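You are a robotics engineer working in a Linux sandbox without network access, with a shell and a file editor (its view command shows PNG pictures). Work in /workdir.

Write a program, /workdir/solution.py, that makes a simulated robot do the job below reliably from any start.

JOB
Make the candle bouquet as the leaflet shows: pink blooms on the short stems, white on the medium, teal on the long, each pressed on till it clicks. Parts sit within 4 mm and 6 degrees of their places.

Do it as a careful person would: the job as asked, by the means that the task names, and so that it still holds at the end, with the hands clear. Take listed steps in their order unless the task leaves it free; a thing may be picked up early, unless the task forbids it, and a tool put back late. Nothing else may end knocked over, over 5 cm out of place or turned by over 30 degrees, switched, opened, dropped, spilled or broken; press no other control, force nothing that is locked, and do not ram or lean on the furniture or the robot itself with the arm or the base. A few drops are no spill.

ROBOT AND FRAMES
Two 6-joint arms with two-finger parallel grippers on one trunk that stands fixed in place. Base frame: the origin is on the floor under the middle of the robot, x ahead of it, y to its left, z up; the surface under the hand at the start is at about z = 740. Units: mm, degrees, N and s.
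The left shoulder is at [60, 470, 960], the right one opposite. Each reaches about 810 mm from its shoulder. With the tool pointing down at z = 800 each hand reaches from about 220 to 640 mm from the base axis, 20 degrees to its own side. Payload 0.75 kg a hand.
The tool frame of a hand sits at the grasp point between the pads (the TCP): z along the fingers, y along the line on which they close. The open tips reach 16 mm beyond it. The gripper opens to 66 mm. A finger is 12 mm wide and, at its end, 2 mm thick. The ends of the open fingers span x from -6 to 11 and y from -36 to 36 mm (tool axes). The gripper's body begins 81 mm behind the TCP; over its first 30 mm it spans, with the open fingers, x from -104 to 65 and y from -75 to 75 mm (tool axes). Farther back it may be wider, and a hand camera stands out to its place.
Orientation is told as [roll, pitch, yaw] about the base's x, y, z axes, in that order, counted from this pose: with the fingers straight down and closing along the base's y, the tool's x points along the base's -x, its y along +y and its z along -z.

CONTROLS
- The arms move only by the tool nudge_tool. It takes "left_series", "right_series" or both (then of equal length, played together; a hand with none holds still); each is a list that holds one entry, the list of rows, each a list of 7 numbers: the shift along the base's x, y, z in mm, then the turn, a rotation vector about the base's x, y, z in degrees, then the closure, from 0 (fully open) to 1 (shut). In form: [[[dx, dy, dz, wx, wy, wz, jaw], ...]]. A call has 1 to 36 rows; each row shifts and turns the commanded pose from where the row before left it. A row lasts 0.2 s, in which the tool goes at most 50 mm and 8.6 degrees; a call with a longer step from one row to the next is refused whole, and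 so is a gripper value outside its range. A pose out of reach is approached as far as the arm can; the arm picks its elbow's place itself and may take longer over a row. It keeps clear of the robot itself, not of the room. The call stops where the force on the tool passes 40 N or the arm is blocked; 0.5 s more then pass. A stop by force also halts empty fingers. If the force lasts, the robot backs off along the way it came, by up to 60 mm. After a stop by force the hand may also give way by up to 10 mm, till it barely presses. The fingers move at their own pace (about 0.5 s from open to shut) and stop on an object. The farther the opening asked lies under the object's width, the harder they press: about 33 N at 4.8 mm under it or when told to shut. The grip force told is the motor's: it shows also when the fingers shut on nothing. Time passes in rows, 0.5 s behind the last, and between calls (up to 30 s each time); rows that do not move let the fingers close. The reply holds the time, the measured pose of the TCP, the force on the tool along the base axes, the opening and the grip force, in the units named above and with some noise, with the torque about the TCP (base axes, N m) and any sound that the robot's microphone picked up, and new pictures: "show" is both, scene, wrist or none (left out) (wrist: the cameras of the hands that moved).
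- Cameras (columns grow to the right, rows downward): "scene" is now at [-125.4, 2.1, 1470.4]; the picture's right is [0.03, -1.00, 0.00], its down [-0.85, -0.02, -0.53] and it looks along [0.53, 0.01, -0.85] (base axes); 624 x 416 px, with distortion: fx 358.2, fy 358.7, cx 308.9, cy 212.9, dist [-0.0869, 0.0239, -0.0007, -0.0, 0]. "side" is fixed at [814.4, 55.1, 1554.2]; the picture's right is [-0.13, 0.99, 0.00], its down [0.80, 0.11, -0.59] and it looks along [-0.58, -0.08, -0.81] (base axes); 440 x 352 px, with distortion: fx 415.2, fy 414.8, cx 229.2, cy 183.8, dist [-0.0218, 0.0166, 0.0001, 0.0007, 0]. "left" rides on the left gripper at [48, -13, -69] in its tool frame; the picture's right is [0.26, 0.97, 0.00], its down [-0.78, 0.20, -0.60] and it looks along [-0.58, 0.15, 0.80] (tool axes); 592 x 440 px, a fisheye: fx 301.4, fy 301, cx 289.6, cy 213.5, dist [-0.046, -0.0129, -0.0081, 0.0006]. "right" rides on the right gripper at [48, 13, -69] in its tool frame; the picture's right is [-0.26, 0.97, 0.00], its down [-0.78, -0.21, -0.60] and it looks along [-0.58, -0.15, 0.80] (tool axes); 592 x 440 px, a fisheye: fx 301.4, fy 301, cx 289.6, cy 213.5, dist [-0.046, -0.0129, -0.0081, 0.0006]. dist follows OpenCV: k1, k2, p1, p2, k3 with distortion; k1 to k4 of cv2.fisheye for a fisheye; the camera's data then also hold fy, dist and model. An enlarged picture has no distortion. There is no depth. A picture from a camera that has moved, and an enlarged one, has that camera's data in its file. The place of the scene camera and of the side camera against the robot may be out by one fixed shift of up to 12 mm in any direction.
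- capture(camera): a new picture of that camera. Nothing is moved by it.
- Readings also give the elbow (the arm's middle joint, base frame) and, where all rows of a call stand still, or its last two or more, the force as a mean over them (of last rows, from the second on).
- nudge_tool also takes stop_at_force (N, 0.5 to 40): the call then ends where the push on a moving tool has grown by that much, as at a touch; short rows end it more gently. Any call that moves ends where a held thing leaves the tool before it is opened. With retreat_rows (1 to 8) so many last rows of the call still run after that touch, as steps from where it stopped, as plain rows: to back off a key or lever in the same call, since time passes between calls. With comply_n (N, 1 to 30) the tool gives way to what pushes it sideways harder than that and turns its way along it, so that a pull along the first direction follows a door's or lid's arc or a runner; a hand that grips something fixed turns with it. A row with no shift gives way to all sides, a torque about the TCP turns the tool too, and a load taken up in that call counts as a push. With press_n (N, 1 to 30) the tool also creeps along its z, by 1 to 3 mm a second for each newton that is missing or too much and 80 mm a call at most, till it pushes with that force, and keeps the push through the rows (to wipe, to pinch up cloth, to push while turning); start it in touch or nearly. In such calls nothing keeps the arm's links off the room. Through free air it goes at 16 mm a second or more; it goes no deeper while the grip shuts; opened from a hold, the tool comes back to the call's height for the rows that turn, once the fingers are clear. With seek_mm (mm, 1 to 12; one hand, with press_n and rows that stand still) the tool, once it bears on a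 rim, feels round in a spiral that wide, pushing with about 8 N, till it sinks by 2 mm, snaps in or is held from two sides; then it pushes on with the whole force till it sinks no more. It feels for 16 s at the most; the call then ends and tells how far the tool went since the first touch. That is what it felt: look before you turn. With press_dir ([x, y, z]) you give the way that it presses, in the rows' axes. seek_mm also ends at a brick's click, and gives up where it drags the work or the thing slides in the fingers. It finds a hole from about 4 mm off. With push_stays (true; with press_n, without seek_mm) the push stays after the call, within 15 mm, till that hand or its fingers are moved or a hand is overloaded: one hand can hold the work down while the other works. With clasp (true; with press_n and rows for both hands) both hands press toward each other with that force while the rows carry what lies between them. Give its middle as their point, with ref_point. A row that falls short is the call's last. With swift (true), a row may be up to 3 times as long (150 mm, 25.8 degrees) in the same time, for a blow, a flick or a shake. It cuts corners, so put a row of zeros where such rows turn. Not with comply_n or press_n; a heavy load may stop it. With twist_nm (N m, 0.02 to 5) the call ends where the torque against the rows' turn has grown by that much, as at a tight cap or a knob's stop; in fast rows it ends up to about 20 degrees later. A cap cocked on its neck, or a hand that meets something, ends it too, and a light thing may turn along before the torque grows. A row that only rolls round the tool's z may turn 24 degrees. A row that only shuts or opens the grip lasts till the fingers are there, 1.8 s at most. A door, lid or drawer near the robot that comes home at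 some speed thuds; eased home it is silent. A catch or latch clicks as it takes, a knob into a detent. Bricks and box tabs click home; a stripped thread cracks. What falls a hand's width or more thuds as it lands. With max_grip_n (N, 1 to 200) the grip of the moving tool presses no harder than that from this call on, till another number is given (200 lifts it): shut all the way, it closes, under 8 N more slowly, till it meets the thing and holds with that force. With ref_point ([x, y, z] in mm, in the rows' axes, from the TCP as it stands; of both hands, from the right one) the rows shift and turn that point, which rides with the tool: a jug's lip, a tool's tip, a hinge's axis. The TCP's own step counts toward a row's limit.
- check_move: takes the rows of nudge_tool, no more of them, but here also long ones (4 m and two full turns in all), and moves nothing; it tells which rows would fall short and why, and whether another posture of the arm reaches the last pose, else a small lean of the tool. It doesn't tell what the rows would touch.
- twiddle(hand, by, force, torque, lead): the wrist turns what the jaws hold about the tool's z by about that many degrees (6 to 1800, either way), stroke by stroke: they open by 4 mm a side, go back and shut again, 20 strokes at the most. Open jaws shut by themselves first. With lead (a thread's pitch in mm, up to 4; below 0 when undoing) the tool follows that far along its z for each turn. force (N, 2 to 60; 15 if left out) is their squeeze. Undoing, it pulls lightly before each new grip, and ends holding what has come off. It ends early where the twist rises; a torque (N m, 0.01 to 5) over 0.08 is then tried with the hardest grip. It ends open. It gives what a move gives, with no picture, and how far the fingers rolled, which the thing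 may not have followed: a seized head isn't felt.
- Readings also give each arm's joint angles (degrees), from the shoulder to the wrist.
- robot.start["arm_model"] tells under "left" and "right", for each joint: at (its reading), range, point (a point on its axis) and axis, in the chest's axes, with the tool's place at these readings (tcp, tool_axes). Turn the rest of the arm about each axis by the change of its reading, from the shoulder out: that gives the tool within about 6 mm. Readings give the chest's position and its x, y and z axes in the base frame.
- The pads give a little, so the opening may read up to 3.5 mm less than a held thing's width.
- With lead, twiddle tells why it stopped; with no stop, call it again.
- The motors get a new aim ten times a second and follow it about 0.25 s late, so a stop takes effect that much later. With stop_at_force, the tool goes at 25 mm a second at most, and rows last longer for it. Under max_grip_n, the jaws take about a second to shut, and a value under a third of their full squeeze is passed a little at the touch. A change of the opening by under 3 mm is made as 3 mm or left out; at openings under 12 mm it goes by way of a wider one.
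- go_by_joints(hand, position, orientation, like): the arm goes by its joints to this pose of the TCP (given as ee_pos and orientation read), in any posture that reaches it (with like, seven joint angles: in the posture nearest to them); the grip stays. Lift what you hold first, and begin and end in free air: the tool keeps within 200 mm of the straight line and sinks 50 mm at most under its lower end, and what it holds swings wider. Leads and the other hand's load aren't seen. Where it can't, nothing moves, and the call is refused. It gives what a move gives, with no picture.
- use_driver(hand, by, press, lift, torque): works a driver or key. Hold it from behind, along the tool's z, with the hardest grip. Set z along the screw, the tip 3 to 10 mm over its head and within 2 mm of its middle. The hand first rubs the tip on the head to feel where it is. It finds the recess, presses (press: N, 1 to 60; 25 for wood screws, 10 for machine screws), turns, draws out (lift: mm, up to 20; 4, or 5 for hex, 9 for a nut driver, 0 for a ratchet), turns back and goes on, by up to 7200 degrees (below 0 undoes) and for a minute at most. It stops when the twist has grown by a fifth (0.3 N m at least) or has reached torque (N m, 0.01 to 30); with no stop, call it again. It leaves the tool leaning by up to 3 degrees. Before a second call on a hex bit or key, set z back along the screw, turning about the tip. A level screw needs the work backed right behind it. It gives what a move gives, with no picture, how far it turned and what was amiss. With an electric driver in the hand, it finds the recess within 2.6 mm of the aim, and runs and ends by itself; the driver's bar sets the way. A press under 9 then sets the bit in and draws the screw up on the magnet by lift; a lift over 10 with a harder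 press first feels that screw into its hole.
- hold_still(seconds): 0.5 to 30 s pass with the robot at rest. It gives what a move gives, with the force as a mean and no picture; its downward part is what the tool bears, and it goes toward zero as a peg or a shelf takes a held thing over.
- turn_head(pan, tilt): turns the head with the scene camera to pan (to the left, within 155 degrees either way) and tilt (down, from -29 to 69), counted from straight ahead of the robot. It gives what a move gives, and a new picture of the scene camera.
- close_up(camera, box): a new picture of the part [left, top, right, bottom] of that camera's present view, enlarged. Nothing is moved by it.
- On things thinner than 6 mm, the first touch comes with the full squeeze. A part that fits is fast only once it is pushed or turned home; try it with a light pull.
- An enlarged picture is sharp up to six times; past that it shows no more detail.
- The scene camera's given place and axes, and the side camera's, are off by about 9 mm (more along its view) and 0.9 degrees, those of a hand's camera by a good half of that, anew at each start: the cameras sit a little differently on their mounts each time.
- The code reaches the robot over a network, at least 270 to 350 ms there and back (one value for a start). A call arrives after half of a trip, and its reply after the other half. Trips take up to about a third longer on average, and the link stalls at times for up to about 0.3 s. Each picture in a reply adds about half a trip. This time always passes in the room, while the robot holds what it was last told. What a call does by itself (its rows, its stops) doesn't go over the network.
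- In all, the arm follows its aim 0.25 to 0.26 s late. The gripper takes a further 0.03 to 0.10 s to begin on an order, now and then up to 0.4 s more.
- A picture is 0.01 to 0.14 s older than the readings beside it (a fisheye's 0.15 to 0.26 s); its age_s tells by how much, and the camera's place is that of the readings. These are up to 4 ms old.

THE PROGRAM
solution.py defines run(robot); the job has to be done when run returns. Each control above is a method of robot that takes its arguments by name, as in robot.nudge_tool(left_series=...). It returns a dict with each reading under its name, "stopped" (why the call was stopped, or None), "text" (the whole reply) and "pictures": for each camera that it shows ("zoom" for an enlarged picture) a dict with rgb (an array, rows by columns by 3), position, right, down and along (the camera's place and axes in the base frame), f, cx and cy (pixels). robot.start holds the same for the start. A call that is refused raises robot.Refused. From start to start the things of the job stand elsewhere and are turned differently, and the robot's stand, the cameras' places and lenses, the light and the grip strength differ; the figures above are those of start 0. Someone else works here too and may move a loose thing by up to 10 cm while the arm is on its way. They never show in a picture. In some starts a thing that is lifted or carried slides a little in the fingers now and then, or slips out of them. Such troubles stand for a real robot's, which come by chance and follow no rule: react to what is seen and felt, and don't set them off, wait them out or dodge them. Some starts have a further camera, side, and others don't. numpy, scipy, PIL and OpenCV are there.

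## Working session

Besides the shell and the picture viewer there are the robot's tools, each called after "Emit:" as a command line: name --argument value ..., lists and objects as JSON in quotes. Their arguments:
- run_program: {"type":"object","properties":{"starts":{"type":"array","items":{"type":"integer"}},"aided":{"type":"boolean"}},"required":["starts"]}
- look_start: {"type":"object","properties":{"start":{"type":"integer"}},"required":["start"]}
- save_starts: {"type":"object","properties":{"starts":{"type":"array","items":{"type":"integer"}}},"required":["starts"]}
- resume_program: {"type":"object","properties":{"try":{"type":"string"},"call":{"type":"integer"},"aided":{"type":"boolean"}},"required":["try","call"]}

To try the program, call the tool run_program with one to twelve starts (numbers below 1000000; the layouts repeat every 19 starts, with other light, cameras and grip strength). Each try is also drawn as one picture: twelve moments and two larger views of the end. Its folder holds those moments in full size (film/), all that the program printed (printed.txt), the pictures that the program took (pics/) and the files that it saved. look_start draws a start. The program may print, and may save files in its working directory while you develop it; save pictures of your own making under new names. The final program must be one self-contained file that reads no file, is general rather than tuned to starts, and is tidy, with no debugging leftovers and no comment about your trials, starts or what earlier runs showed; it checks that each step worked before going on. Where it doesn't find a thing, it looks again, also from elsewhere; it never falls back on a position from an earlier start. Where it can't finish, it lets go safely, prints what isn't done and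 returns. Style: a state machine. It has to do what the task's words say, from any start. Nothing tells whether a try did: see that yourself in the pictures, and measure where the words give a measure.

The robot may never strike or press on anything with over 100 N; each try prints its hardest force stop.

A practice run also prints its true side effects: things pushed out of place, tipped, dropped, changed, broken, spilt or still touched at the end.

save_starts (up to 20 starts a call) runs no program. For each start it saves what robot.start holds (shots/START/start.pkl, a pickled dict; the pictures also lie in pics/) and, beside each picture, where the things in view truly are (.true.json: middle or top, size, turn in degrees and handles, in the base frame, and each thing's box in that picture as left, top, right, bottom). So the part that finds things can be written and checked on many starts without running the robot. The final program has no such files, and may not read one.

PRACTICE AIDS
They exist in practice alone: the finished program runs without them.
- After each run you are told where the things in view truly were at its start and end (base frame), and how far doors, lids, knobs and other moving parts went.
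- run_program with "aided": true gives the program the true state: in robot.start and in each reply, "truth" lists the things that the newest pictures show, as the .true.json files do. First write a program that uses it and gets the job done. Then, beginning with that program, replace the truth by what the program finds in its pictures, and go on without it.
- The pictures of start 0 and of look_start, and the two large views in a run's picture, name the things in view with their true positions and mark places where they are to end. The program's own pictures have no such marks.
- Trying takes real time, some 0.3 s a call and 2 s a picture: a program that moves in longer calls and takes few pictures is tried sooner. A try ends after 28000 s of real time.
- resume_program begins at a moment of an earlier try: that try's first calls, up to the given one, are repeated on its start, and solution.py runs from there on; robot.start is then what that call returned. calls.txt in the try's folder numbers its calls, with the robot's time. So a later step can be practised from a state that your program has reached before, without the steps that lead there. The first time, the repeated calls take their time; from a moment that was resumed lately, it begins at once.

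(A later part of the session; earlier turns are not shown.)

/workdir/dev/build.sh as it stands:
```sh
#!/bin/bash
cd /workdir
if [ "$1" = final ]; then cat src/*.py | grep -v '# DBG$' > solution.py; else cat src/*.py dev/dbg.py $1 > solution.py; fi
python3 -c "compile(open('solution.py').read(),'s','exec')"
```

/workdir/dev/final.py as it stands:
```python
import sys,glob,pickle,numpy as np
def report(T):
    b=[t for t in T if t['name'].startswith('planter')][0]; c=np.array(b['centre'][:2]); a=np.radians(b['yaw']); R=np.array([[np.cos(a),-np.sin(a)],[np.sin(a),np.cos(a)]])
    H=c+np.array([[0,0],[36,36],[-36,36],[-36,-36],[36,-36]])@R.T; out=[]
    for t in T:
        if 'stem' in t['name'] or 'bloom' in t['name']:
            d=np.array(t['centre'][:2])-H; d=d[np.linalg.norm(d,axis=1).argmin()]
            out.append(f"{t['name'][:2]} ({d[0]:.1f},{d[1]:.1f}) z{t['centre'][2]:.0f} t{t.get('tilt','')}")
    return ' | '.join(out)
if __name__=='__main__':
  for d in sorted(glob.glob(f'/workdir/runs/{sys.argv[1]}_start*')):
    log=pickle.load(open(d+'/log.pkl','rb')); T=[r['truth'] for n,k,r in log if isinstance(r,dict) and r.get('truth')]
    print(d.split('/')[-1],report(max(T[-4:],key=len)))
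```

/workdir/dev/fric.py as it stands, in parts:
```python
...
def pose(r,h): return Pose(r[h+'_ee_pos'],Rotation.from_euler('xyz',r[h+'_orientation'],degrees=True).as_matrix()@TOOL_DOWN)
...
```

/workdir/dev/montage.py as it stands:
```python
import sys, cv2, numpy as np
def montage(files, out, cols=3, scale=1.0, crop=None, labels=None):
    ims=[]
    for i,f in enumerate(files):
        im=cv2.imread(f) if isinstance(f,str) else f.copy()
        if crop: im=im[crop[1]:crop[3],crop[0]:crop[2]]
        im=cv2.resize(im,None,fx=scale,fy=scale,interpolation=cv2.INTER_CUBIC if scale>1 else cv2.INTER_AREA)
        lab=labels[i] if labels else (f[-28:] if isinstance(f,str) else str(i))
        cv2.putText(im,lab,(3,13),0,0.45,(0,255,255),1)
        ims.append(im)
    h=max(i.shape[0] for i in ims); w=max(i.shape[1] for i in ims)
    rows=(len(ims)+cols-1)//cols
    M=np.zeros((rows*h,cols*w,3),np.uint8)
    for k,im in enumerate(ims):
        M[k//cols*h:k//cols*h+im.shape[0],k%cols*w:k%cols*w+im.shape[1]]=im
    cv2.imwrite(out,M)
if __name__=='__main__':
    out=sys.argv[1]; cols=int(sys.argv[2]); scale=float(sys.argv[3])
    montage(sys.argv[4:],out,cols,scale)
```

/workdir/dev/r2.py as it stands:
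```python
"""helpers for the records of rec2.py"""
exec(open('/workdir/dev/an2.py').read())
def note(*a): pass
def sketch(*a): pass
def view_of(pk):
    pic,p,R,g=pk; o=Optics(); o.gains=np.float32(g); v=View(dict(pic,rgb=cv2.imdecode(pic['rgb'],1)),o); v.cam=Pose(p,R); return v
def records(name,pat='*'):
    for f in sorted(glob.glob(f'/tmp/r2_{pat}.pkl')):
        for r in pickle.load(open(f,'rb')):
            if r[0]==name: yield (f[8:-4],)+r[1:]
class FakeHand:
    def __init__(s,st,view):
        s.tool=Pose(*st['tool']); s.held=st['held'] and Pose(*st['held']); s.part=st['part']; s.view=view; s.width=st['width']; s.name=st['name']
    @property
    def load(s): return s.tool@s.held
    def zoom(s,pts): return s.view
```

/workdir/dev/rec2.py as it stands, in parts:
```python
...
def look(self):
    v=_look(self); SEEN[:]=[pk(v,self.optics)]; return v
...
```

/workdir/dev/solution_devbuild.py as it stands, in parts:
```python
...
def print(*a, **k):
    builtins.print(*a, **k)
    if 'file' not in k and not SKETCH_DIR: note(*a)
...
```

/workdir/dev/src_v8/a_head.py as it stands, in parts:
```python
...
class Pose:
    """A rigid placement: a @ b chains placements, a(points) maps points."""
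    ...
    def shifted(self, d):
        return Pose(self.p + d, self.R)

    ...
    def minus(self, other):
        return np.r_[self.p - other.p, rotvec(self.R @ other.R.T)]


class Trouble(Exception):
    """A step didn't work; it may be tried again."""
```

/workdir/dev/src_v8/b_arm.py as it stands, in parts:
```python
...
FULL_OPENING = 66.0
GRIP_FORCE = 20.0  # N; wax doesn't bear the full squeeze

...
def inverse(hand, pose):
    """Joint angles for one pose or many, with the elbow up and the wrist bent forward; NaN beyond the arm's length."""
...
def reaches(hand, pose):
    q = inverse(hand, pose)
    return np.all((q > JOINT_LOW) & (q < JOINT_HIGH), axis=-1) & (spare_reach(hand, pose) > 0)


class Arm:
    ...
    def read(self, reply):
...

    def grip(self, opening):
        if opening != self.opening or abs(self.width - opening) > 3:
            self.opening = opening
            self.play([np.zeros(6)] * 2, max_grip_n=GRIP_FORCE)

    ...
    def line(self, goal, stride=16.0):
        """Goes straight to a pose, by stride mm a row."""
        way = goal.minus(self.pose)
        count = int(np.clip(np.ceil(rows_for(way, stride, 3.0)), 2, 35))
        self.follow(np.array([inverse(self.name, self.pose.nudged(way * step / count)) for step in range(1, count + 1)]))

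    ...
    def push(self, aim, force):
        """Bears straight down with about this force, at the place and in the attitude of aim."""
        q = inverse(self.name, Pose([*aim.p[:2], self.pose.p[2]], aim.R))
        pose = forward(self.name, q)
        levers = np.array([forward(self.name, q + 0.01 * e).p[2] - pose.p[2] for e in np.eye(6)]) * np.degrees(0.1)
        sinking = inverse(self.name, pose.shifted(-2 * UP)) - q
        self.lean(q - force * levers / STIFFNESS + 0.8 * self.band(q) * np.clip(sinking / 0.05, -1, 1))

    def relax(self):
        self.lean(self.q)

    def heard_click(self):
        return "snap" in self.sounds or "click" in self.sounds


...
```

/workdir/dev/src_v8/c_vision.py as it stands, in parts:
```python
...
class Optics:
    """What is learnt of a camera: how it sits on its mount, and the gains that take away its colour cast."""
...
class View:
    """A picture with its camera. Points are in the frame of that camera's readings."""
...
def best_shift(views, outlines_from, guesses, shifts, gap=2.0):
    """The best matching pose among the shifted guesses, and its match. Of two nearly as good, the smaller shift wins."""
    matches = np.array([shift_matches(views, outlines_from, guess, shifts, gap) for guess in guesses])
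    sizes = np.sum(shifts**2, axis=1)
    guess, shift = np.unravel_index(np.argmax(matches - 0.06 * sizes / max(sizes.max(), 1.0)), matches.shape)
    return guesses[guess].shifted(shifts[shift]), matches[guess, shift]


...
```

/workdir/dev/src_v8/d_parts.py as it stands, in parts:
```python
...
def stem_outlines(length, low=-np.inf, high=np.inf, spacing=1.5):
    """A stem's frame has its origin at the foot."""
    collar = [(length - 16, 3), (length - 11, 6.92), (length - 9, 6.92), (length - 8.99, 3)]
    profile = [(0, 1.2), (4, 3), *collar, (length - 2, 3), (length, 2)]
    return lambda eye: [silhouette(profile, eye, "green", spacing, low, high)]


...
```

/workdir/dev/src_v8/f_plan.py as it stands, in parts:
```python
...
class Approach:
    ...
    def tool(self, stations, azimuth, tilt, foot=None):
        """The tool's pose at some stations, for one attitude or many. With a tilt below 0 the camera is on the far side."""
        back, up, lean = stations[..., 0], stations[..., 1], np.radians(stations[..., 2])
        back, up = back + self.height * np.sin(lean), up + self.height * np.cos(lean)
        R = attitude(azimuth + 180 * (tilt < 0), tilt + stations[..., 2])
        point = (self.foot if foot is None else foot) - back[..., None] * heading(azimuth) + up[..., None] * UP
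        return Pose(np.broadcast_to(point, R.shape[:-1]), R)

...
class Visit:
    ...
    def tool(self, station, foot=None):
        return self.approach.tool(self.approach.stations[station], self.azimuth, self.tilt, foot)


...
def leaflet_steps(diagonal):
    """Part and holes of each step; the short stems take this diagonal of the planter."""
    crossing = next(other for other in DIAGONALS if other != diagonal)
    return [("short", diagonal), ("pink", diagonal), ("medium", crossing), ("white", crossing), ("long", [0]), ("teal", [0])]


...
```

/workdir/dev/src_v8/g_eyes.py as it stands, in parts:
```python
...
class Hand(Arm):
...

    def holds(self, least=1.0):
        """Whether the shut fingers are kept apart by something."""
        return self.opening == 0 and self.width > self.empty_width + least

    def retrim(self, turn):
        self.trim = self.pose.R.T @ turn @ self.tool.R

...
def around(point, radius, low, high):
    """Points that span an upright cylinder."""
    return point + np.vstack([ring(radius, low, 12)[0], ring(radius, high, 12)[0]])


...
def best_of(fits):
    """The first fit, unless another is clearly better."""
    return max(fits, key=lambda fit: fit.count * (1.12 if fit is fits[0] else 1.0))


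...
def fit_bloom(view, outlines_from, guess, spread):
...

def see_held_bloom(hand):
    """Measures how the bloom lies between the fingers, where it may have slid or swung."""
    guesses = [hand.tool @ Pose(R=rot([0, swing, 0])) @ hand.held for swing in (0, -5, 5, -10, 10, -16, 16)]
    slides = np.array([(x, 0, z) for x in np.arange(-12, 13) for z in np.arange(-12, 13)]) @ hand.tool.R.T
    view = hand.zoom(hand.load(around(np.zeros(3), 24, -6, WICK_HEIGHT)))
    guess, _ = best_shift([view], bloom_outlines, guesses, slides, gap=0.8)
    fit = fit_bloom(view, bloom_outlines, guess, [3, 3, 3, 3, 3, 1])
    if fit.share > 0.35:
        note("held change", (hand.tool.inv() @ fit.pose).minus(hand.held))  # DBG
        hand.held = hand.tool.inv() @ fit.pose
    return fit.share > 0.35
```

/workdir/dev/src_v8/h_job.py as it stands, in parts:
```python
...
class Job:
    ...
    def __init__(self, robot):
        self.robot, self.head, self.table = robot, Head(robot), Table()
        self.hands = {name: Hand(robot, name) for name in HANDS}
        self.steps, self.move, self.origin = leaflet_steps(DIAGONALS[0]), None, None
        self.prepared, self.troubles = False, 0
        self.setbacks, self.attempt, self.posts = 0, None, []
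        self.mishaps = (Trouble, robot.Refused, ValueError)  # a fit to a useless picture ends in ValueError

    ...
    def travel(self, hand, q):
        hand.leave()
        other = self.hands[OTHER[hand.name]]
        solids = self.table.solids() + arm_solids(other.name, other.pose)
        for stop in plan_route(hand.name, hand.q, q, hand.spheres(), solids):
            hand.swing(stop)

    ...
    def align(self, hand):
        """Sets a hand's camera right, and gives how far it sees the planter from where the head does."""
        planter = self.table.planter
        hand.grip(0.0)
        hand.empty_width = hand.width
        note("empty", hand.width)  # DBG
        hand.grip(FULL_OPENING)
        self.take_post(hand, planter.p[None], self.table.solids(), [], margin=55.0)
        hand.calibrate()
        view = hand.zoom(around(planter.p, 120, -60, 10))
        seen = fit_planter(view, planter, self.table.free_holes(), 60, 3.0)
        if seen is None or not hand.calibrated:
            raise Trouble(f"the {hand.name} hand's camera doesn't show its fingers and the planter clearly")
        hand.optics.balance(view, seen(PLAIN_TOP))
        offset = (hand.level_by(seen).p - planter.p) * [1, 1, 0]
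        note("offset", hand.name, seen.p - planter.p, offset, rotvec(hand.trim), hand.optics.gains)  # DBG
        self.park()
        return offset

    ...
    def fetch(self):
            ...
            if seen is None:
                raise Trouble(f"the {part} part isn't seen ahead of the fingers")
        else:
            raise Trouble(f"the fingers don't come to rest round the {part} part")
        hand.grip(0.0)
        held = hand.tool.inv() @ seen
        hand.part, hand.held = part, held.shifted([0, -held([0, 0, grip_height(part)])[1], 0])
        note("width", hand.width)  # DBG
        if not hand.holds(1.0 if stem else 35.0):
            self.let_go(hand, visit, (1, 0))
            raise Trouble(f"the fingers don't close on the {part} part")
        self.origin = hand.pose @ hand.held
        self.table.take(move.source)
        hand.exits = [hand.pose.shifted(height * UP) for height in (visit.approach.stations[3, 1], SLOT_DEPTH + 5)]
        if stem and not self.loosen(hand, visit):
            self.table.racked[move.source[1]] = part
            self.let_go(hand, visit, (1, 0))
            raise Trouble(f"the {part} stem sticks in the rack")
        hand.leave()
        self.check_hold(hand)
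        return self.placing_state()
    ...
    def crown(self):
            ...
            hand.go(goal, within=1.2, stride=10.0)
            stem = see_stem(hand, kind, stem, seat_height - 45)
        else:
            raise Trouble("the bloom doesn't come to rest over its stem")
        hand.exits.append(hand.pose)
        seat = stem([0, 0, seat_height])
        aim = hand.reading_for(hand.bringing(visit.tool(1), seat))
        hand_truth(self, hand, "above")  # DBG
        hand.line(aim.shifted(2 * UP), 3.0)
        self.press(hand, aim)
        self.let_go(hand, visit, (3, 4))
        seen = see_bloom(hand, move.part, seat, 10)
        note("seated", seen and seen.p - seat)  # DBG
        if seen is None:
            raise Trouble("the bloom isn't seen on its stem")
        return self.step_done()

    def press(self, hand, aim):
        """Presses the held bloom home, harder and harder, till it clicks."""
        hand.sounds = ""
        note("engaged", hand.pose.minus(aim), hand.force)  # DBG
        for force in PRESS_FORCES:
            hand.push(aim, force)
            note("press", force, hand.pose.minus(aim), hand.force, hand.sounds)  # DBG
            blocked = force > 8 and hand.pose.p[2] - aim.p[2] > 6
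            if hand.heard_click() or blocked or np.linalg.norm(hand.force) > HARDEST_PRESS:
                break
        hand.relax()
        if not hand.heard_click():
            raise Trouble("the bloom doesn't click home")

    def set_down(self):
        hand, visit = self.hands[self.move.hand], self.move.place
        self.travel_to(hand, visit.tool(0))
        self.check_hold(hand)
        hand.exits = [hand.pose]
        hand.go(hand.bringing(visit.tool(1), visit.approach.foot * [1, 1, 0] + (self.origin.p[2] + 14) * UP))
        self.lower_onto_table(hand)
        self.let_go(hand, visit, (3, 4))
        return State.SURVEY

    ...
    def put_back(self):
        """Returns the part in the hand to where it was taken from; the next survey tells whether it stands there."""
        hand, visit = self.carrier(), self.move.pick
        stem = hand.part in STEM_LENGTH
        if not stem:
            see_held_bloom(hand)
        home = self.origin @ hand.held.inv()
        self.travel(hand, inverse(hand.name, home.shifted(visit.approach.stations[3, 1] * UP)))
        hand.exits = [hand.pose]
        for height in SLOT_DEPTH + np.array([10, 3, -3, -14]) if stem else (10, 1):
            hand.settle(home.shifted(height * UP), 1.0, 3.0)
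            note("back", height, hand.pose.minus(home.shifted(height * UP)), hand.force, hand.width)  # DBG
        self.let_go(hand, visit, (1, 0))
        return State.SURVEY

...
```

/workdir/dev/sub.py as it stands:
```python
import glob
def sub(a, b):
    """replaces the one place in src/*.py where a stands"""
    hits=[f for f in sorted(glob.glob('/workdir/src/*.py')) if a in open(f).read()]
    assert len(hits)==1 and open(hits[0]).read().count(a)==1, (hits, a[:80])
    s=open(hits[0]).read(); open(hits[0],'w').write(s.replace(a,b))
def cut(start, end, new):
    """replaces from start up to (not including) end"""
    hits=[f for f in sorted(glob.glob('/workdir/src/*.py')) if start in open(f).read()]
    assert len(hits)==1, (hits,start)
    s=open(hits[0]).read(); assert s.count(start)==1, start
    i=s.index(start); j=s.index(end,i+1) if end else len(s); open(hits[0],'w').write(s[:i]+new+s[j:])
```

```bash
cd /workdir && cat > /tmp/ed.py <<'E'
exec(open('/workdir/dev/sub.py').read())
# 1: held bloom search
cut('def see_held_bloom(hand):', None, '''def in_fingers(hand, swings, slides, asides):
    """Poses of the held part swung about the line on which the fingers close, and its slides between and across the pads."""
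    poses = [hand.tool @ Pose(R=rot([0, swing, 0])) @ hand.held for swing in swings]
    return poses, np.array(list(itertools.product(slides, asides, slides))) @ hand.tool.R.T


def see_held_bloom(hand):
    """Measures how the bloom lies between the fingers, where it may have slid or swung."""
    view, fits = hand.zoom(hand.load(around(np.zeros(3), 24, -6, WICK_HEIGHT))), []
    for slide, swing in ((3, 6), (12, 30)):
        poses, shifts = in_fingers(hand, range(-swing, swing + 1, 6), range(-slide, slide + 1), np.linspace(-3, 3, 5))
        guess, _ = best_shift([view], bloom_outlines, poses, shifts, gap=0.8)
        fits.append(fit_bloom(view, bloom_outlines, guess, [3, 3, 3, 3, 3, 1]))
        if fits[0].share > 0.7:
            break
    fit = best_of(fits)
    if fit.share > 0.52:
        note("held change", (hand.tool.inv() @ fit.pose).minus(hand.held))  # DBG
        hand.held = hand.tool.inv() @ fit.pose
    return fit.share > 0.52


def shows_held_stem(hand):
    """Whether the stem's shaft shows just below the fingers."""
    shaft = stem_outlines(STEM_LENGTH[hand.part], STEM_GRIP[hand.part] - 24, STEM_GRIP[hand.part] - 4)
    poses, shifts = in_fingers(hand, range(-28, 29, 7), range(-8, 9, 4), range(-5, 6))
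    _, match = best_shift([hand.look()], shaft, poses, shifts, gap=1.2)
    note("held stem", match)  # DBG
    return match > 0.6
''')
# 4: holds
cut('    def holds(self, least=1.0):', '    def retrim', '''    def pinches(self, least=1.0):
        """Whether the shut fingers are kept apart by something."""
        return self.opening == 0 and self.width > self.empty_width + least

    def holds(self):
        """Whether the part is still there. A stem may sink so deep into the pads that only the camera tells."""
        return self.pinches() or (self.opening == 0 and self.part in STEM_LENGTH and shows_held_stem(self))

''')
sub('if not hand.holds(1.0 if stem else 35.0):','if not hand.pinches(1.0 if stem else 35.0):')
# grip force
sub('GRIP_FORCE = 20.0  # N; wax doesn\'t bear the full squeeze','STEM_SQUEEZE, BLOOM_SQUEEZE = 20.0, 23.5  # N; wax doesn\'t bear the full squeeze')
sub('    def grip(self, opening):','    def grip(self, opening, squeeze=STEM_SQUEEZE):')
sub('max_grip_n=GRIP_FORCE','max_grip_n=squeeze')
sub('''        hand.grip(0.0)
        held = ''','''        hand.grip(0.0, STEM_SQUEEZE if stem else BLOOM_SQUEEZE)
        held = ''')
# 2: press guards
sub('''        hand.line(aim.shifted(2 * UP), 3.0)
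        self.press(hand, aim)''','''        self.press(hand, aim)''')
cut('    def press(self, hand, aim):','    def set_down','''    def press(self, hand, aim):
        """Presses the held bloom home, harder and harder, till it clicks. Too high or too low, it has missed the peg."""
        hand.sounds = ""
        hand.line(aim.shifted(2 * UP), 3.0)
        note("engaged", hand.pose.minus(aim), hand.force)  # DBG
        for force in PRESS_FORCES:
            height = hand.pose.p[2] - aim.p[2]
            missed = not -7 < height < (9 if force < 8 else 6)
            if hand.heard_click() or missed or np.linalg.norm(hand.force) > HARDEST_PRESS:
                break
            hand.push(aim, force)
            note("press", force, hand.pose.minus(aim), hand.force, hand.sounds)  # DBG
        hand.relax()
        if not hand.heard_click():
            raise Trouble("the bloom doesn't click home")

''')
# 3: put back
sub('self.steps, self.move, self.origin = leaflet_steps(DIAGONALS[0]), None, None','self.steps, self.move, self.origin, self.grasp = leaflet_steps(DIAGONALS[0]), None, None, None')
sub('        self.origin = hand.pose @ hand.held\n','        self.origin, self.grasp = hand.pose @ hand.held, hand.pose\n')
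sub('''        home = self.origin @ hand.held.inv()
        self.travel(hand, inverse(hand.name, home.shifted(visit.approach.stations[3, 1] * UP)))
''','''        home, lift = self.origin @ hand.held.inv(), visit.approach.stations[3, 1] * UP
        if not (reaches(hand.name, home) and reaches(hand.name, home.shifted(lift))):
            home = self.grasp.shifted(max(self.origin.p[2] - self.grasp(hand.held.p)[2], 0) * UP)
        self.travel(hand, inverse(hand.name, home.shifted(lift)))
''')
E
python3 /tmp/ed.py && cat > dev/t_held3.py <<'E'
exec(open('/workdir/dev/r2.py').read())
def note(*a):
    if a[0] in('held stem',): print('   ',*a)
    if a[0]=='bloom': LAST.append((a[2],round(a[3],2)))
for run,call,views,st,a,r,held,truth in records('see_held_bloom','03*'):
    h=FakeHand(st,view_of(views[0])); h0=h.held; LAST=[]
    print(run,call,see_held_bloom(h),h.held.minus(h0)[:5],LAST)
E
python3 dev/t_held3.py | sed 's/np.float64//g'
cat > solution.py <<'E'
def run(robot):
    import pickle
    out=[]
    def snap(tag):
        r=robot.capture(camera='left'); out.append((tag,r))
    def go(rows): 
        r=robot.nudge_tool(left_series=[rows],max_grip_n=20); out.append(('move',r))
    out.append(('move',robot.start))
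    j=1-26/66
    go([[0,0,10,0,0,0,j]]*6+[[0,0,0,0,0,0,1]]*3); snap('above')
    for k in range(4):
        go([[0,0,0,0,0,-5,1]]*3+[[0,0,0,0,0,0,1]]); snap('turn')
    go([[0,-8,8,0,0,0,1]]*10); snap('away')
    go([[0,-8,0,0,0,0,1]]*10); snap('away2')
    pickle.dump(out,open('out.pkl','wb'))
E
```

```text
031_start63 128 True [-0.98 -0.21  0.65  0.43 -0.09] [(103, (0.93))]
031_start63 166 True [-0.18 -0.28  0.02 -0.01  0.2 ] [(99, (0.93))]
031_start63 300 True [-0.23  0.55  0.34 -0.32 -0.05] [(108, (0.93))]
031_start63 342 True [ 0.06 -0.53  0.18  0.3   0.18] [(103, (0.96))]
031_start63 424 True [-1.07 -0.03  0.9   0.64 -0.44] [(78, (0.87))]
031_start64 141 True [ 1.69  0.22  1.96  0.83 -0.81] [(107, (0.91))]
031_start64 183 True [-0.69  0.12 -0.27 -0.85 -0.18] [(107, (0.92))]
031_start64 314 True [ 2.28 -0.23  2.16  0.47 -4.49] [(104, (0.89))]
031_start64 352 True [ 0.4  -0.3   0.39  0.33 -0.99] [(103, (0.87))]
031_start64 438 True [-0.34  0.69  1.09 -0.85  0.68] [(96, (0.68)), (96, (0.68))]
031_start65 116 True [-0.79  0.24  0.43 -0.02 -0.19] [(103, (0.94))]
031_start65 152 True [-0.53  0.19  0.86 -0.41 -0.13] [(103, (0.97))]
031_start65 274 True [-0.9  -0.04  0.76  0.44 -0.03] [(104, (0.91))]
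031_start65 317 True [ 0.03  0.18  0.14 -0.12  0.18] [(106, (0.95))]
031_start65 396 True [-0.55  0.25  0.91 -0.28 -0.22] [(83, (0.91))]
034_start79 130 True [-0.06  2.53  0.09 -0.14  0.03] [(104, (0.95))]
034_start79 162 False [0. 0. 0. 0. 0.] [(0, 0.0), (19, (0.17))]
034_start79 191 False [0. 0. 0. 0. 0.] [(19, (0.13)), (28, (0.22))]
034_start79 203 False [0. 0. 0. 0. 0.] [(17, (0.13)), (25, (0.19))]
034_start79 212 False [0. 0. 0. 0. 0.] [(26, (0.2)), (39, (0.3))]
034_start79 227 False [0. 0. 0. 0. 0.] [(31, (0.23)), (17, (0.13))]
034_start79 238 False [0. 0. 0. 0. 0.] [(33, (0.25)), (18, (0.14))]
034_start79 248 False [0. 0. 0. 0. 0.] [(32, (0.24)), (29, (0.22))]
034_start79 257 False [0. 0. 0. 0. 0.] [(30, (0.24)), (30, (0.24))]
034_start79 264 False [0. 0. 0. 0. 0.] [(30, (0.23)), (21, (0.16))]
034_start79 267 False [0. 0. 0. 0. 0.] [(31, (0.25)), (32, (0.26))]
```

Emit:
resume_program --try "033_start79" --call 329

```text
start 79: the program ran to its end; ended at 664 s after 14 calls; force stops 0; side effects: none; picture: runs/037_start79/film.png
truly, at the start (base frame, mm): planter block middle [452.0, 28.0, 770.0], turned -105.0 degrees; short stem middle [310.0, 160.0, 792.0], turned -90.0 degrees; short stem middle [355.0, 160.0, 792.0], turned -90.0 degrees; medium stem middle [399.0, 160.0, 807.0], turned -90.0 degrees; medium stem middle [446.0, 161.0, 807.0], turned -90.0 degrees; long stem middle [492.0, 159.0, 822.0], turned -90.0 degrees; pink bloom candle middle [468.0, -281.0, 753.0], turned 62.0 degrees; pink bloom candle middle [376.0, -94.0, 753.0], turned -115.0 degrees; white bloom candle middle [370.0, -170.0, 753.0], turned 168.0 degrees; white bloom candle middle [263.0, -257.0, 753.0], turned 96.0 degrees; teal bloom candle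 middle [281.0, -114.0, 753.0], turned -128.0 degrees; bouquet leaflet middle [709.0, -76.0, 873.0], turned -71.0 degrees
truly, at the end (base frame, mm): planter block middle [448.0, 34.0, 770.0], turned -105.0 degrees; short stem middle [423.0, 78.0, 807.0], turned -78.0 degrees; short stem middle [473.0, -9.0, 807.0], turned -98.0 degrees; medium stem middle [492.0, 60.0, 822.0], turned -101.0 degrees; medium stem middle [446.0, 161.0, 807.0], turned -90.0 degrees; long stem middle [492.0, 159.0, 822.0], turned -90.0 degrees; pink bloom candle middle [424.0, 77.0, 858.0], turned 128.0 degrees; pink bloom candle middle [473.0, -8.0, 858.0], turned -148.0 degrees; white bloom candle middle [370.0, -170.0, 753.0], turned 168.0 degrees; white bloom candle middle [263.0, -257.0, 753.0], turned 96.0 degrees; teal bloom candle middle [281.0, -114.0, 753.0], turned -128.0 degrees; bouquet leaflet middle [709.0, -76.0, 873.0], turned -71.0 degrees
```

```bash
cd /workdir && diff -r dev/src_v8 src | head -150; ls runs/037_start79
```

```text
diff -r dev/src_v8/b_arm.py src/b_arm.py
16c16
< GRIP_FORCE = 20.0  # N; wax doesn't bear the full squeeze
---
> STEM_SQUEEZE, BLOOM_SQUEEZE = 20.0, 23.5  # N; wax doesn't bear the full squeeze
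96c96
<     def grip(self, opening):
---
>     def grip(self, opening, squeeze=STEM_SQUEEZE):
99c99
<             self.play([np.zeros(6)] * 2, max_grip_n=GRIP_FORCE)
---
>             self.play([np.zeros(6)] * 2, max_grip_n=squeeze)
diff -r dev/src_v8/g_eyes.py src/g_eyes.py
77c77
<     def holds(self, least=1.0):
---
>     def pinches(self, least=1.0):
80a81,84
>     def holds(self):
>         """Whether the part is still there. A stem may sink so deep into the pads that only the camera tells."""
>         return self.pinches() or (self.opening == 0 and self.part in STEM_LENGTH and shows_held_stem(self))
> 
215a220,225
> def in_fingers(hand, swings, slides, asides):
>     """Poses of the held part swung about the line on which the fingers close, and its slides between and across the pads."""
>     poses = [hand.tool @ Pose(R=rot([0, swing, 0])) @ hand.held for swing in swings]
>     return poses, np.array(list(itertools.product(slides, asides, slides))) @ hand.tool.R.T
> 
> 
218,223c228,236
<     guesses = [hand.tool @ Pose(R=rot([0, swing, 0])) @ hand.held for swing in (0, -5, 5, -10, 10, -16, 16)]
<     slides = np.array([(x, 0, z) for x in np.arange(-12, 13) for z in np.arange(-12, 13)]) @ hand.tool.R.T
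<     view = hand.zoom(hand.load(around(np.zeros(3), 24, -6, WICK_HEIGHT)))
<     guess, _ = best_shift([view], bloom_outlines, guesses, slides, gap=0.8)
<     fit = fit_bloom(view, bloom_outlines, guess, [3, 3, 3, 3, 3, 1])
<     if fit.share > 0.35:
---
>     view, fits = hand.zoom(hand.load(around(np.zeros(3), 24, -6, WICK_HEIGHT))), []
>     for slide, swing in ((3, 6), (12, 30)):
>         poses, shifts = in_fingers(hand, range(-swing, swing + 1, 6), range(-slide, slide + 1), np.linspace(-3, 3, 5))
>         guess, _ = best_shift([view], bloom_outlines, poses, shifts, gap=0.8)
>         fits.append(fit_bloom(view, bloom_outlines, guess, [3, 3, 3, 3, 3, 1]))
>         if fits[0].share > 0.7:
>             break
>     fit = best_of(fits)
>     if fit.share > 0.52:
226c239,248
<     return fit.share > 0.35
---
>     return fit.share > 0.52
> 
> 
> def shows_held_stem(hand):
>     """Whether the stem's shaft shows just below the fingers."""
>     shaft = stem_outlines(STEM_LENGTH[hand.part], STEM_GRIP[hand.part] - 24, STEM_GRIP[hand.part] - 4)
>     poses, shifts = in_fingers(hand, range(-28, 29, 7), range(-8, 9, 4), range(-5, 6))
>     _, match = best_shift([hand.look()], shaft, poses, shifts, gap=1.2)
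>     note("held stem", match)  # DBG
>     return match > 0.6
diff -r dev/src_v8/h_job.py src/h_job.py
32c32
<         self.steps, self.move, self.origin = leaflet_steps(DIAGONALS[0]), None, None
---
>         self.steps, self.move, self.origin, self.grasp = leaflet_steps(DIAGONALS[0]), None, None, None
277c277
<         hand.grip(0.0)
---
>         hand.grip(0.0, STEM_SQUEEZE if stem else BLOOM_SQUEEZE)
281c281
<         if not hand.holds(1.0 if stem else 35.0):
---
>         if not hand.pinches(1.0 if stem else 35.0):
284c284
<         self.origin = hand.pose @ hand.held
---
>         self.origin, self.grasp = hand.pose @ hand.held, hand.pose
378d377
<         hand.line(aim.shifted(2 * UP), 3.0)
388c387
<         """Presses the held bloom home, harder and harder, till it clicks."""
---
>         """Presses the held bloom home, harder and harder, till it clicks. Too high or too low, it has missed the peg."""
389a389
>         hand.line(aim.shifted(2 * UP), 3.0)
391a392,395
>             height = hand.pose.p[2] - aim.p[2]
>             missed = not -7 < height < (9 if force < 8 else 6)
>             if hand.heard_click() or missed or np.linalg.norm(hand.force) > HARDEST_PRESS:
>                 break
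394,396d397
<             blocked = force > 8 and hand.pose.p[2] - aim.p[2] > 6
<             if hand.heard_click() or blocked or np.linalg.norm(hand.force) > HARDEST_PRESS:
<                 break
428,429c429,432
<         home = self.origin @ hand.held.inv()
<         self.travel(hand, inverse(hand.name, home.shifted(visit.approach.stations[3, 1] * UP)))
---
>         home, lift = self.origin @ hand.held.inv(), visit.approach.stations[3, 1] * UP
>         if not (reaches(hand.name, home) and reaches(hand.name, home.shifted(lift))):
>             home = self.grasp.shifted(max(self.origin.p[2] - self.grasp(hand.held.p)[2], 0) * UP)
>         self.travel(hand, inverse(hand.name, home.shifted(lift)))
calls.txt
film
film.png
out.pkl
pics
printed.txt
solution.py
```

```bash
cd /workdir && cat > dev/t_hold.py <<'E'
exec(open('/workdir/dev/r2.py').read())
def note(*a): print('   ',*a)
def pose_of(p,o): return Pose(p, Rotation.from_euler('xyz',o,degrees=True).as_matrix()@TOOL_DOWN)
grasp=pose_of([451.0,147.8,829.7],[-0.7,-31.0,-61.5])
held=grasp.inv()@Pose(grasp.p-90*UP)
class H:
    part='medium'
    def __init__(s,tool,pic): s.tool,s.held,s.pic=tool,held,pic
    def look(s): return View(s.pic,Optics())
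print('held in rack',shows_held_stem(H(grasp,load('runs/035_start79/pics/376_left.png'))))
print('held, sunk',shows_held_stem(H(pose_of([453.7,149.5,888.3],[-0.6,-31.1,-61.5]),load('runs/036_start79/pics/380_left.png'))))
ims=[]
for tag,r in pickle.load(open('runs/037_start79/out.pkl','rb')):
    if tag=='move': tool=pose_of(r['left_ee_pos'],r['left_orientation'])
    else:
        print(tag,tool.p,shows_held_stem(H(tool,r['pictures']['left']))); f=f'/tmp/neg{len(ims)}.png'; cv2.imwrite(f,r['pictures']['left']['rgb'][:,:,::-1]); ims.append(f)
E
python3 dev/t_hold.py; python3 dev/montage.py /tmp/neg.png 4 0.55 /tmp/neg?.png
```

```text
    held stem 1.0
held in rack True
    held stem 0.8742813697228065
held, sunk True
    held stem 0.1564507117638221
above [456.2 150.8 889.2] False
    held stem 0.5
turn [457.3 151.4 901.8] False
    held stem 0.46153846153846156
turn [458.  150.1 901.6] False
    held stem 0.0
turn [457.7 150.2 901.6] False
    held stem 0.5010882891141452
turn [459.  150.1 901.4] False
    held stem 0.0
away [462.9  70.1 981.9] False
    held stem 0.0
away2 [461.8  28.7 979.7] False
```

```bash
cd /workdir && sed -i 's/    return match > 0.6$/    return match > 0.7/' src/g_eyes.py && tail -3 src/g_eyes.py && python3 dev/leans.py; cat shots/0/pics/000_scene.true.json | head -60
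```

```text
    _, match = best_shift([hand.look()], shaft, poses, shifts, gap=1.2)
    note("held stem", match)  # DBG
    return match > 0.7
short stem 148 r mean 0.94 sd 0.38 med 0.95 max 1.80 tilts [  1  38 109]
medium stem 147 r mean 1.19 sd 0.45 med 1.23 max 2.68 tilts [ 3 63 81]
long stem 72 r mean 1.30 sd 0.47 med 1.41 max 2.24 tilts [ 5 56 11]
pink bloom candle 148 r mean 2.22 sd 0.48 med 2.23 max 3.37 tilts [  1  33 114]
    [ 0  1  8 40 57 36  6  0  0  0] angle mod 90 [35 23 20 23 23 24]
    r by angle [np.float64(2.28), np.float64(2.36), np.float64(2.26), np.float64(2.0), np.float64(2.16), np.float64(2.2)]
white bloom candle 146 r mean 2.79 sd 0.67 med 2.86 max 4.30 tilts [ 3 62 81]
    [ 2  1  1 15 21 45 46 11  4  0] angle mod 90 [24 22 22 36 19 23]
    r by angle [np.float64(3.12), np.float64(2.82), np.float64(2.71), np.float64(2.75), np.float64(2.73), np.float64(2.6)]
teal bloom candle 72 r mean 2.96 sd 0.80 med 3.16 max 4.24 tilts [ 5 56 11]
    [ 0  1  7  0  8  9 28 11  8  0] angle mod 90 [11 11 10 14 13 13]
    r by angle [np.float64(3.53), np.float64(2.84), np.float64(3.07), np.float64(2.37), np.float64(3.1), np.float64(3.0)]

short stem tilt 1 38 mean r 0.73 +- 0.06 
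short stem tilt 2 109 mean r 0.84 +- 0.04 
medium stem tilt 1 63 mean r 1.02 +- 0.06 
medium stem tilt 2 81 mean r 1.21 +- 0.04 
long stem tilt 1 56 mean r 1.24 +- 0.05 
long stem tilt 2 11 mean r 1.48 +- 0.15 
pink bloom candle tilt 1 33 mean r 1.93 +- 0.07 
pink bloom candle tilt 2 114 mean r 2.26 +- 0.04 
white bloom candle tilt 1 62 mean r 2.62 +- 0.08 
white bloom candle tilt 2 81 mean r 2.99 +- 0.05 
teal bloom candle tilt 1 56 mean r 3.01 +- 0.08 
teal bloom candle tilt 2 11 mean r 3.57 +- 0.14 
{"time_s": 0.0, "things": [{"name": "planter block", "centre": [455.0, 44.0, 770.0], "size": [120.0, 120.0, 60.0], "yaw": 79.0, "tilt": 0, "foot_top_z": [740.0, 800.0], "box": [269, 133, 329, 193]}, {"name": "short stem", "centre": [310.0, 210.0, 792.0], "size": [14.0, 14.0, 94.0], "yaw": -90.0, "tilt": 0, "foot_top_z": [745.0, 839.0], "box": [217, 192, 227, 211]}, {"name": "short stem", "centre": [355.0, 210.0, 792.0], "size": [14.0, 14.0, 94.0], "yaw": -90.0, "tilt": 0, "foot_top_z": [745.0, 839.0], "box": [220, 175, 230, 195]}, {"name": "medium stem", "centre": [399.0, 210.0, 807.0], "size": [14.0, 14.0, 124.0], "yaw": -90.0, "tilt": 1, "foot_top_z": [745.0, 869.0], "box": [220, 152, 233, 180]}, {"name": "medium stem", "centre": [445.0, 211.0, 807.0], "size": [14.0, 14.0, 124.0], "yaw": -90.0, "tilt": 1, "foot_top_z": [745.0, 869.0], "box": [223, 136, 235, 166]}, {"name": "long stem", "centre": [492.0, 209.0, 822.0], "size": [14.0, 14.0, 154.0], "yaw": -90.0, "tilt": 1, "foot_top_z": [745.0, 899.0], "box": [225, 111, 238, 152]}, {"name": "pink bloom candle", "centre": [309.0, -139.0, 753.0], "size": [46.0, 46.0, 26.0], "yaw": 49.0, "tilt": 0, "foot_top_z": [740.0, 766.0], "box": [365, 208, 385, 227]}, {"name": "pink bloom candle", "centre": [421.0, -117.0, 753.0], "size":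 [46.0, 46.0, 26.0], "yaw": -10.0, "tilt": 0, "foot_top_z": [740.0, 766.0], "box": [355, 171, 374, 187]}, {"name": "white bloom candle", "centre": [251.0, 26.0, 753.0], "size": [46.0, 46.0, 26.0], "yaw": 3.0, "tilt": 0, "foot_top_z": [740.0, 766.0], "box": [293, 228, 315, 248]}, {"name": "white bloom candle", "centre": [506.0, -233.0, 753.0], "size": [46.0, 46.0, 26.0], "yaw": -73.0, "tilt": 0, "foot_top_z": [740.0, 766.0], "box": [398, 146, 416, 162]}, {"name": "teal bloom candle", "centre": [316.0, -26.0, 753.0], "size": [46.0, 46.0, 26.0], "yaw": 175.0, "tilt": 0, "foot_top_z": [740.0, 766.0], "box": [317, 205, 337, 223]}, {"name": "bouquet leaflet", "centre": [665.0, -26.0, 873.0], "size": [420.0, 193.0, 265.0], "yaw": -91.0, "tilt": 0, "foot_top_z": [740.0, 1005.0], "box": [244, 12, 424, 141]}]}
```

```bash
cd /workdir && dev/build.sh final && python3 dev/lint.py; dev/build.sh && rm -rf dev/src_v9 && cp -r src dev/src_v9
```

```text
unused def prepare 1447
unused def survey 1523
unused def inspect 1544
unused def fetch 1603
unused def plant 1658
unused def crown 1696
unused def set_down 1746
unused def give_up 1796
1893 lines; longest 139 over140 0
```

Emit:
run_program --starts '[79,39,0]' --aided true

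```text
start 79: the program ran to its end; ended at 853 s after 467 calls; force stops 0; side effects: none; picture: runs/038_start79/film.png
truly, at the start (base frame, mm): planter block middle [452.0, 28.0, 770.0], turned -105.0 degrees; short stem middle [310.0, 160.0, 792.0], turned -90.0 degrees; short stem middle [355.0, 160.0, 792.0], turned -90.0 degrees; medium stem middle [399.0, 160.0, 807.0], turned -90.0 degrees; medium stem middle [446.0, 161.0, 807.0], turned -90.0 degrees; long stem middle [492.0, 159.0, 822.0], turned -90.0 degrees; pink bloom candle middle [468.0, -281.0, 753.0], turned 62.0 degrees; pink bloom candle middle [376.0, -94.0, 753.0], turned -115.0 degrees; white bloom candle middle [370.0, -170.0, 753.0], turned 168.0 degrees; white bloom candle middle [263.0, -257.0, 753.0], turned 96.0 degrees; teal bloom candle middle [281.0, -114.0, 753.0], turned -128.0 degrees; bouquet leaflet middle [709.0, -76.0, 873.0], turned -71.0 degrees
truly, at the end (base frame, mm): planter block middle [452.0, 28.0, 770.0], turned -105.0 degrees; short stem middle [425.0, 72.0, 807.0], turned -59.0 degrees; short stem middle [477.0, -15.0, 807.0], turned -98.0 degrees; medium stem middle [495.0, 53.0, 822.0], turned -100.0 degrees; medium stem middle [407.0, 2.0, 822.0], turned -41.0 degrees; long stem middle [452.0, 29.0, 837.0], turned -136.0 degrees; pink bloom candle middle [424.0, 71.0, 858.0], turned 129.0 degrees; pink bloom candle middle [476.0, -14.0, 858.0], turned -127.0 degrees; white bloom candle middle [493.0, 53.0, 888.0], turned 150.0 degrees; white bloom candle middle [405.0, 2.0, 888.0], turned 52.0 degrees; teal bloom candle middle [453.0, 31.0, 918.0], turned -93.0 degrees
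The bouquet is finished.
cpu 72 calls 467 time 848.4

start 39: the program ran to its end; ended at 866 s after 473 calls; force stops 0; side effects: none; picture: runs/038_start39/film.png
truly, at the start (base frame, mm): planter block middle [433.0, -36.0, 770.0], turned -71.0 degrees; short stem middle [310.0, 110.0, 792.0], turned -90.0 degrees; short stem middle [355.0, 110.0, 792.0], turned -90.0 degrees; medium stem middle [399.0, 110.0, 807.0], turned -90.0 degrees; medium stem middle [446.0, 111.0, 807.0], turned -90.0 degrees; long stem middle [492.0, 109.0, 822.0], turned -90.0 degrees; pink bloom candle middle [288.0, 57.0, 753.0], turned 89.0 degrees; pink bloom candle middle [316.0, -294.0, 753.0], turned -59.0 degrees; white bloom candle middle [315.0, -380.0, 753.0], turned 61.0 degrees; white bloom candle middle [492.0, -243.0, 753.0], turned 107.0 degrees; teal bloom candle middle [338.0, -189.0, 753.0], turned -82.0 degrees; bouquet leaflet middle [708.0, -82.0, 873.0], turned -74.0 degrees
truly, at the end (base frame, mm): planter block middle [433.0, -36.0, 770.0], turned -71.0 degrees; short stem middle [387.0, -14.0, 807.0], turned -63.0 degrees; short stem middle [480.0, -59.0, 807.0], turned -63.0 degrees; medium stem middle [411.0, -82.0, 822.0], turned -61.0 degrees; medium stem middle [456.0, 11.0, 822.0], turned -80.0 degrees; long stem middle [432.0, -36.0, 837.0], turned -62.0 degrees; pink bloom candle middle [386.0, -15.0, 858.0], turned -11.0 degrees; pink bloom candle middle [481.0, -60.0, 858.0], turned -93.0 degrees; white bloom candle middle [409.0, -84.0, 888.0], turned 27.0 degrees; white bloom candle middle [456.0, 13.0, 888.0], turned 160.0 degrees; teal bloom candle middle [430.0, -37.0, 918.0], turned -118.0 degrees
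Trouble: the pink part isn't seen ahead of the fingers
The bouquet is finished.
cpu 80 calls 473 time 862.2

start 0: the program ran to its end; ended at 798 s after 457 calls; force stops 0; side effects: none; picture: runs/038_start0/film.png
truly, at the start (base frame, mm): planter block middle [455.0, 44.0, 770.0], turned 79.0 degrees; short stem middle [310.0, 210.0, 792.0], turned -90.0 degrees; short stem middle [355.0, 210.0, 792.0], turned -90.0 degrees; medium stem middle [399.0, 210.0, 807.0], turned -90.0 degrees; medium stem middle [445.0, 211.0, 807.0], turned -90.0 degrees; long stem middle [492.0, 209.0, 822.0], turned -90.0 degrees; pink bloom candle middle [309.0, -139.0, 753.0], turned 49.0 degrees; pink bloom candle middle [421.0, -117.0, 753.0], turned -10.0 degrees; white bloom candle middle [251.0, 26.0, 753.0], turned 3.0 degrees; white bloom candle middle [506.0, -233.0, 753.0], turned -73.0 degrees; teal bloom candle middle [316.0, -26.0, 753.0], turned 175.0 degrees; bouquet leaflet middle [665.0, -26.0, 873.0], turned -91.0 degrees
truly, at the end (base frame, mm): planter block middle [455.0, 44.0, 770.0], turned 79.0 degrees; short stem middle [412.0, 16.0, 807.0], turned -95.0 degrees; short stem middle [497.0, 73.0, 807.0], turned -92.0 degrees; medium stem middle [426.0, 86.0, 822.0], turned -90.0 degrees; medium stem middle [482.0, 2.0, 822.0], turned -67.0 degrees; long stem middle [454.0, 45.0, 837.0], turned -88.0 degrees; pink bloom candle middle [495.0, 73.0, 858.0], turned 79.0 degrees; pink bloom candle middle [410.0, 16.0, 858.0], turned 35.0 degrees; white bloom candle middle [480.0, 1.0, 888.0], turned -62.0 degrees; white bloom candle middle [424.0, 86.0, 888.0], turned -10.0 degrees; teal bloom candle middle [451.0,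 45.0, 918.0], turned 133.0 degrees
The bouquet is finished.
cpu 71 calls 457 time 793.8
```

```bash
cd /workdir && grep -n -B14 -A8 "Trouble" runs/038_start39/notes.txt | cut -c1-220; for s in 79 39 0; do grep "press.*snap" runs/038_start$s/notes.txt | cut -c1-120; grep "held change\|held stem" runs/038_start$s/notes.txt | cut -c1-120; done; python3 dev/final.py 038
```

```text
135-[137 281s]    reply nudge_tool None snap
136-[137 281s] press 13.0 [-1.47 -0.31 -0.82  0.04  0.2   0.13] [ 0.02  0.24 15.81] snap
137-[142 288s] bloom [-1.6  -0.51  1.35  0.42  1.16 -0.  ] 72 0.96 [0.7  0.42 0.43 0.69 0.66 1.  ]
138-[142 288s] seated [-1.09 -1.91  1.15]
139-[142 288s] == SURVEY
140-[144 294s] planter [-0.02  0.   -0.32  0.01 -0.04 -0.  ] 191 0.85
141-[146 294s] survey planter [433.82 -32.24] 19.5 rack [309.8 113. ] 0 leaflet (array([ 618., -100.]), 15) [('w', 316, -376), ('p', 288, 60), ('w', 492, -238), ('t', 340, -186)]
142-[147 294s]    errors [('pl', [1, 4]), ('lo', [-1, 4]), ('wh', [1, 4]), ('pi', [0, 3]), ('wh', [0, 5]), ('te', [2, 3])]
143-[147 294s] == PLAN
144-[147 294s] move pink right ('loose', 1) 2 30.0 86.72 54.5 0.88
145-[147 294s] == FETCH
146-[151 309s] bloom [-0.21 -2.87  2.59 -1.48 -0.66  0.  ] 71 0.96 [0.49 1.11 0.73 1.05 1.05 1.  ]
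147-[151 309s] station 0 seen [286.45  62.09 745.71] planned [288.  60. 740.] miss [-1.59  3.93  3.61 -1.59 -0.77 -0.03] trim [ 0.51  0.26 -0.28]
148-[151 309s] station 1 seen [286.45  62.09 745.71] planned [288.  60. 740.] miss [ -0.45  23.89 -36.39  -1.59  -0.77  -0.03] trim [ 0.51  0.26 -0.28]
149:[154 313s] Trouble: the pink part isn't seen ahead of the fingers
150-[154 313s] == RECOVER
151-[157 318s] == SURVEY
152-[160 325s] planter [ 0.   -0.   -0.33  0.01 -0.04  0.  ] 193 0.85
153-[162 325s] survey planter [433.82 -32.24] 19.5 rack [309.8 113. ] 0 leaflet (array([ 618., -100.]), 15) [('w', 316, -376), ('p', 220, 64), ('w', 492, -238), ('t', 340, -186)]
154-[163 325s]    errors [('pl', [1, 4]), ('lo', [-1, 4]), ('wh', [1, 4]), ('pi', [-1, 2]), ('wh', [0, 5]), ('te', [2, 3])]
155-[163 325s] == PLAN
156-[163 325s] move pink right ('loose', 1) 2 30.0 155.82 54.5 1.92
157-[163 325s] == FETCH
[140 282s] press 19.0 [-0.88 -0.02 -0.86  0.16 -0.03  0.02] [ 0.29  0.32 21.92] snap
[181 357s] press 19.0 [ 0.82  0.54 -0.39 -0.23  0.3   0.32] [ 1.6  -1.77 20.68] snap
[321 603s] press 16.0 [-1.36 -1.85 -0.15 -0.01  0.07  0.22] [-2.46 -3.03 17.73] snap
[360 673s] press 13.0 [-0.59 -0.67 -0.86 -0.12  0.1  -0.07] [ 0.54  0.87 14.84] snap
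[456 836s] press 19.0 [ 0.26  2.   -1.33  0.29  0.23  0.08] [ 0.64 -0.52 19.38] snap
[126 258s] held change [-1.15  0.95 -0.02 -0.67 -0.33  0.56]
[168 334s] held change [-0.85  3.18  0.04  0.4  -0.04 -0.34]
[257 490s] held stem 1.0
[261 498s] held stem 1.0
[308 580s] held change [-0.45 -0.18  0.14  0.19  0.48 -0.18]
[348 652s] held change [ 0.89  0.19  0.09  0.11  0.38 -0.08]
[440 809s] held change [-0.24  3.71 -0.1  -0.13 -0.23  0.1 ]
[137 281s] press 13.0 [-1.47 -0.31 -0.82  0.04  0.2   0.13] [ 0.02  0.24 15.81] snap
[191 384s] press 19.0 [-0.23 -1.13 -0.51 -0.17  0.23 -0.17] [ 0.61  1.02 20.89] snap
[336 630s] press 19.0 [-0.22 -1.2  -0.81  0.06  0.15 -0.2 ] [-2.13 -2.89 20.2 ] snap
[372 696s] press 16.0 [-1.26 -0.65 -0.93  0.15  0.13 -0.31] [-2.27 -2.5  18.01] snap
[462 850s] press 19.0 [-1.35 -0.52 -0.57 -0.19  0.33  0.34] [-0.56 -0.02 19.25] snap
[126 262s] held change [-0.01 -0.25 -0.77  0.07  1.   -0.05]
[179 363s] held change [-0.15  0.31 -0.33 -1.26 -0.74  0.72]
[324 609s] held change [-1.11 -0.1   0.04 -0.85  0.14  0.72]
[361 676s] held change [ 0.71 -0.36 -0.99  0.23  0.74 -0.16]
[448 826s] held change [-1.56 -0.73  0.37  0.5   0.07 -0.42]
[142 271s] press 16.0 [ 0.41  0.42 -1.83  0.13 -0.13  0.11] [-2.75  2.34 18.89] snap
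[182 337s] press 19.0 [-0.57 -0.14 -1.73 -0.04  0.13 -0.04] [-2.31 -3.36 20.13] snap
[320 568s] press 19.0 [-0.68 -0.51 -0.14  0.13 -0.28  0.  ] [ 2.1   3.3  21.68] snap
[362 641s] press 19.0 [-0.48 -0.79 -0.64  0.17 -0.07  0.21] [ 1.59  2.46 21.28] snap
[446 780s] press 16.0 [ 0.03  0.39 -1.42  0.1  -0.25  0.33] [ 4.09  4.98 20.18] snap
[125 245s] held change [-1.93  0.62  1.52 -0.04 -0.68  0.03]
[170 317s] held change [-0.62  0.2   0.7  -0.25 -0.12  0.18]
[307 546s] held change [-0.61  0.16  0.43 -0.15  0.27  0.12]
[348 618s] held change [ 0.35  0.09 -0.27 -0.4   0.8   0.34]
[435 761s] held change [-0.86  0.39  0.04 -0.62  0.25  0.51]
038_start0 sh (-0.8,0.5) z807 t2 | sh (-0.2,0.5) z807 t2 | me (-0.5,-0.2) z822 t2 | me (-1.5,0.2) z822 t2 | lo (-1.0,1.0) z837 t2 | pi (-2.2,0.5) z858 t2 | pi (-2.8,0.5) z858 t2 | wh (-3.5,-0.8) z888 t2 | wh (-2.5,-0.2) z888 t2 | te (-4.0,1.0) z918 t2
038_start39 sh (-0.2,-0.3) z807 t2 | sh (1.2,-0.7) z807 t2 | me (0.3,-0.2) z822 t2 | me (0.7,1.2) z822 t2 | lo (-1.0,0.0) z837 t1 | pi (-1.2,-1.3) z858 t2 | pi (2.2,-1.7) z858 t2 | wh (-1.7,-2.2) z888 t2 | wh (0.7,3.2) z888 t2 | te (-3.0,-1.0) z918 t1
038_start79 sh (-1.5,-0.1) z807 t2 | sh (-0.5,1.1) z807 t1 | me (-1.1,-0.5) z822 t2 | me (-0.9,-0.5) z822 t2 | lo (0.0,1.0) z837 t1 | pi (-2.5,-1.1) z858 t2 | pi (-1.5,2.1) z858 t1 | wh (-3.1,-0.5) z888 t2 | wh (-2.9,-0.5) z888 t2 | te (1.0,3.0) z918 t1
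```

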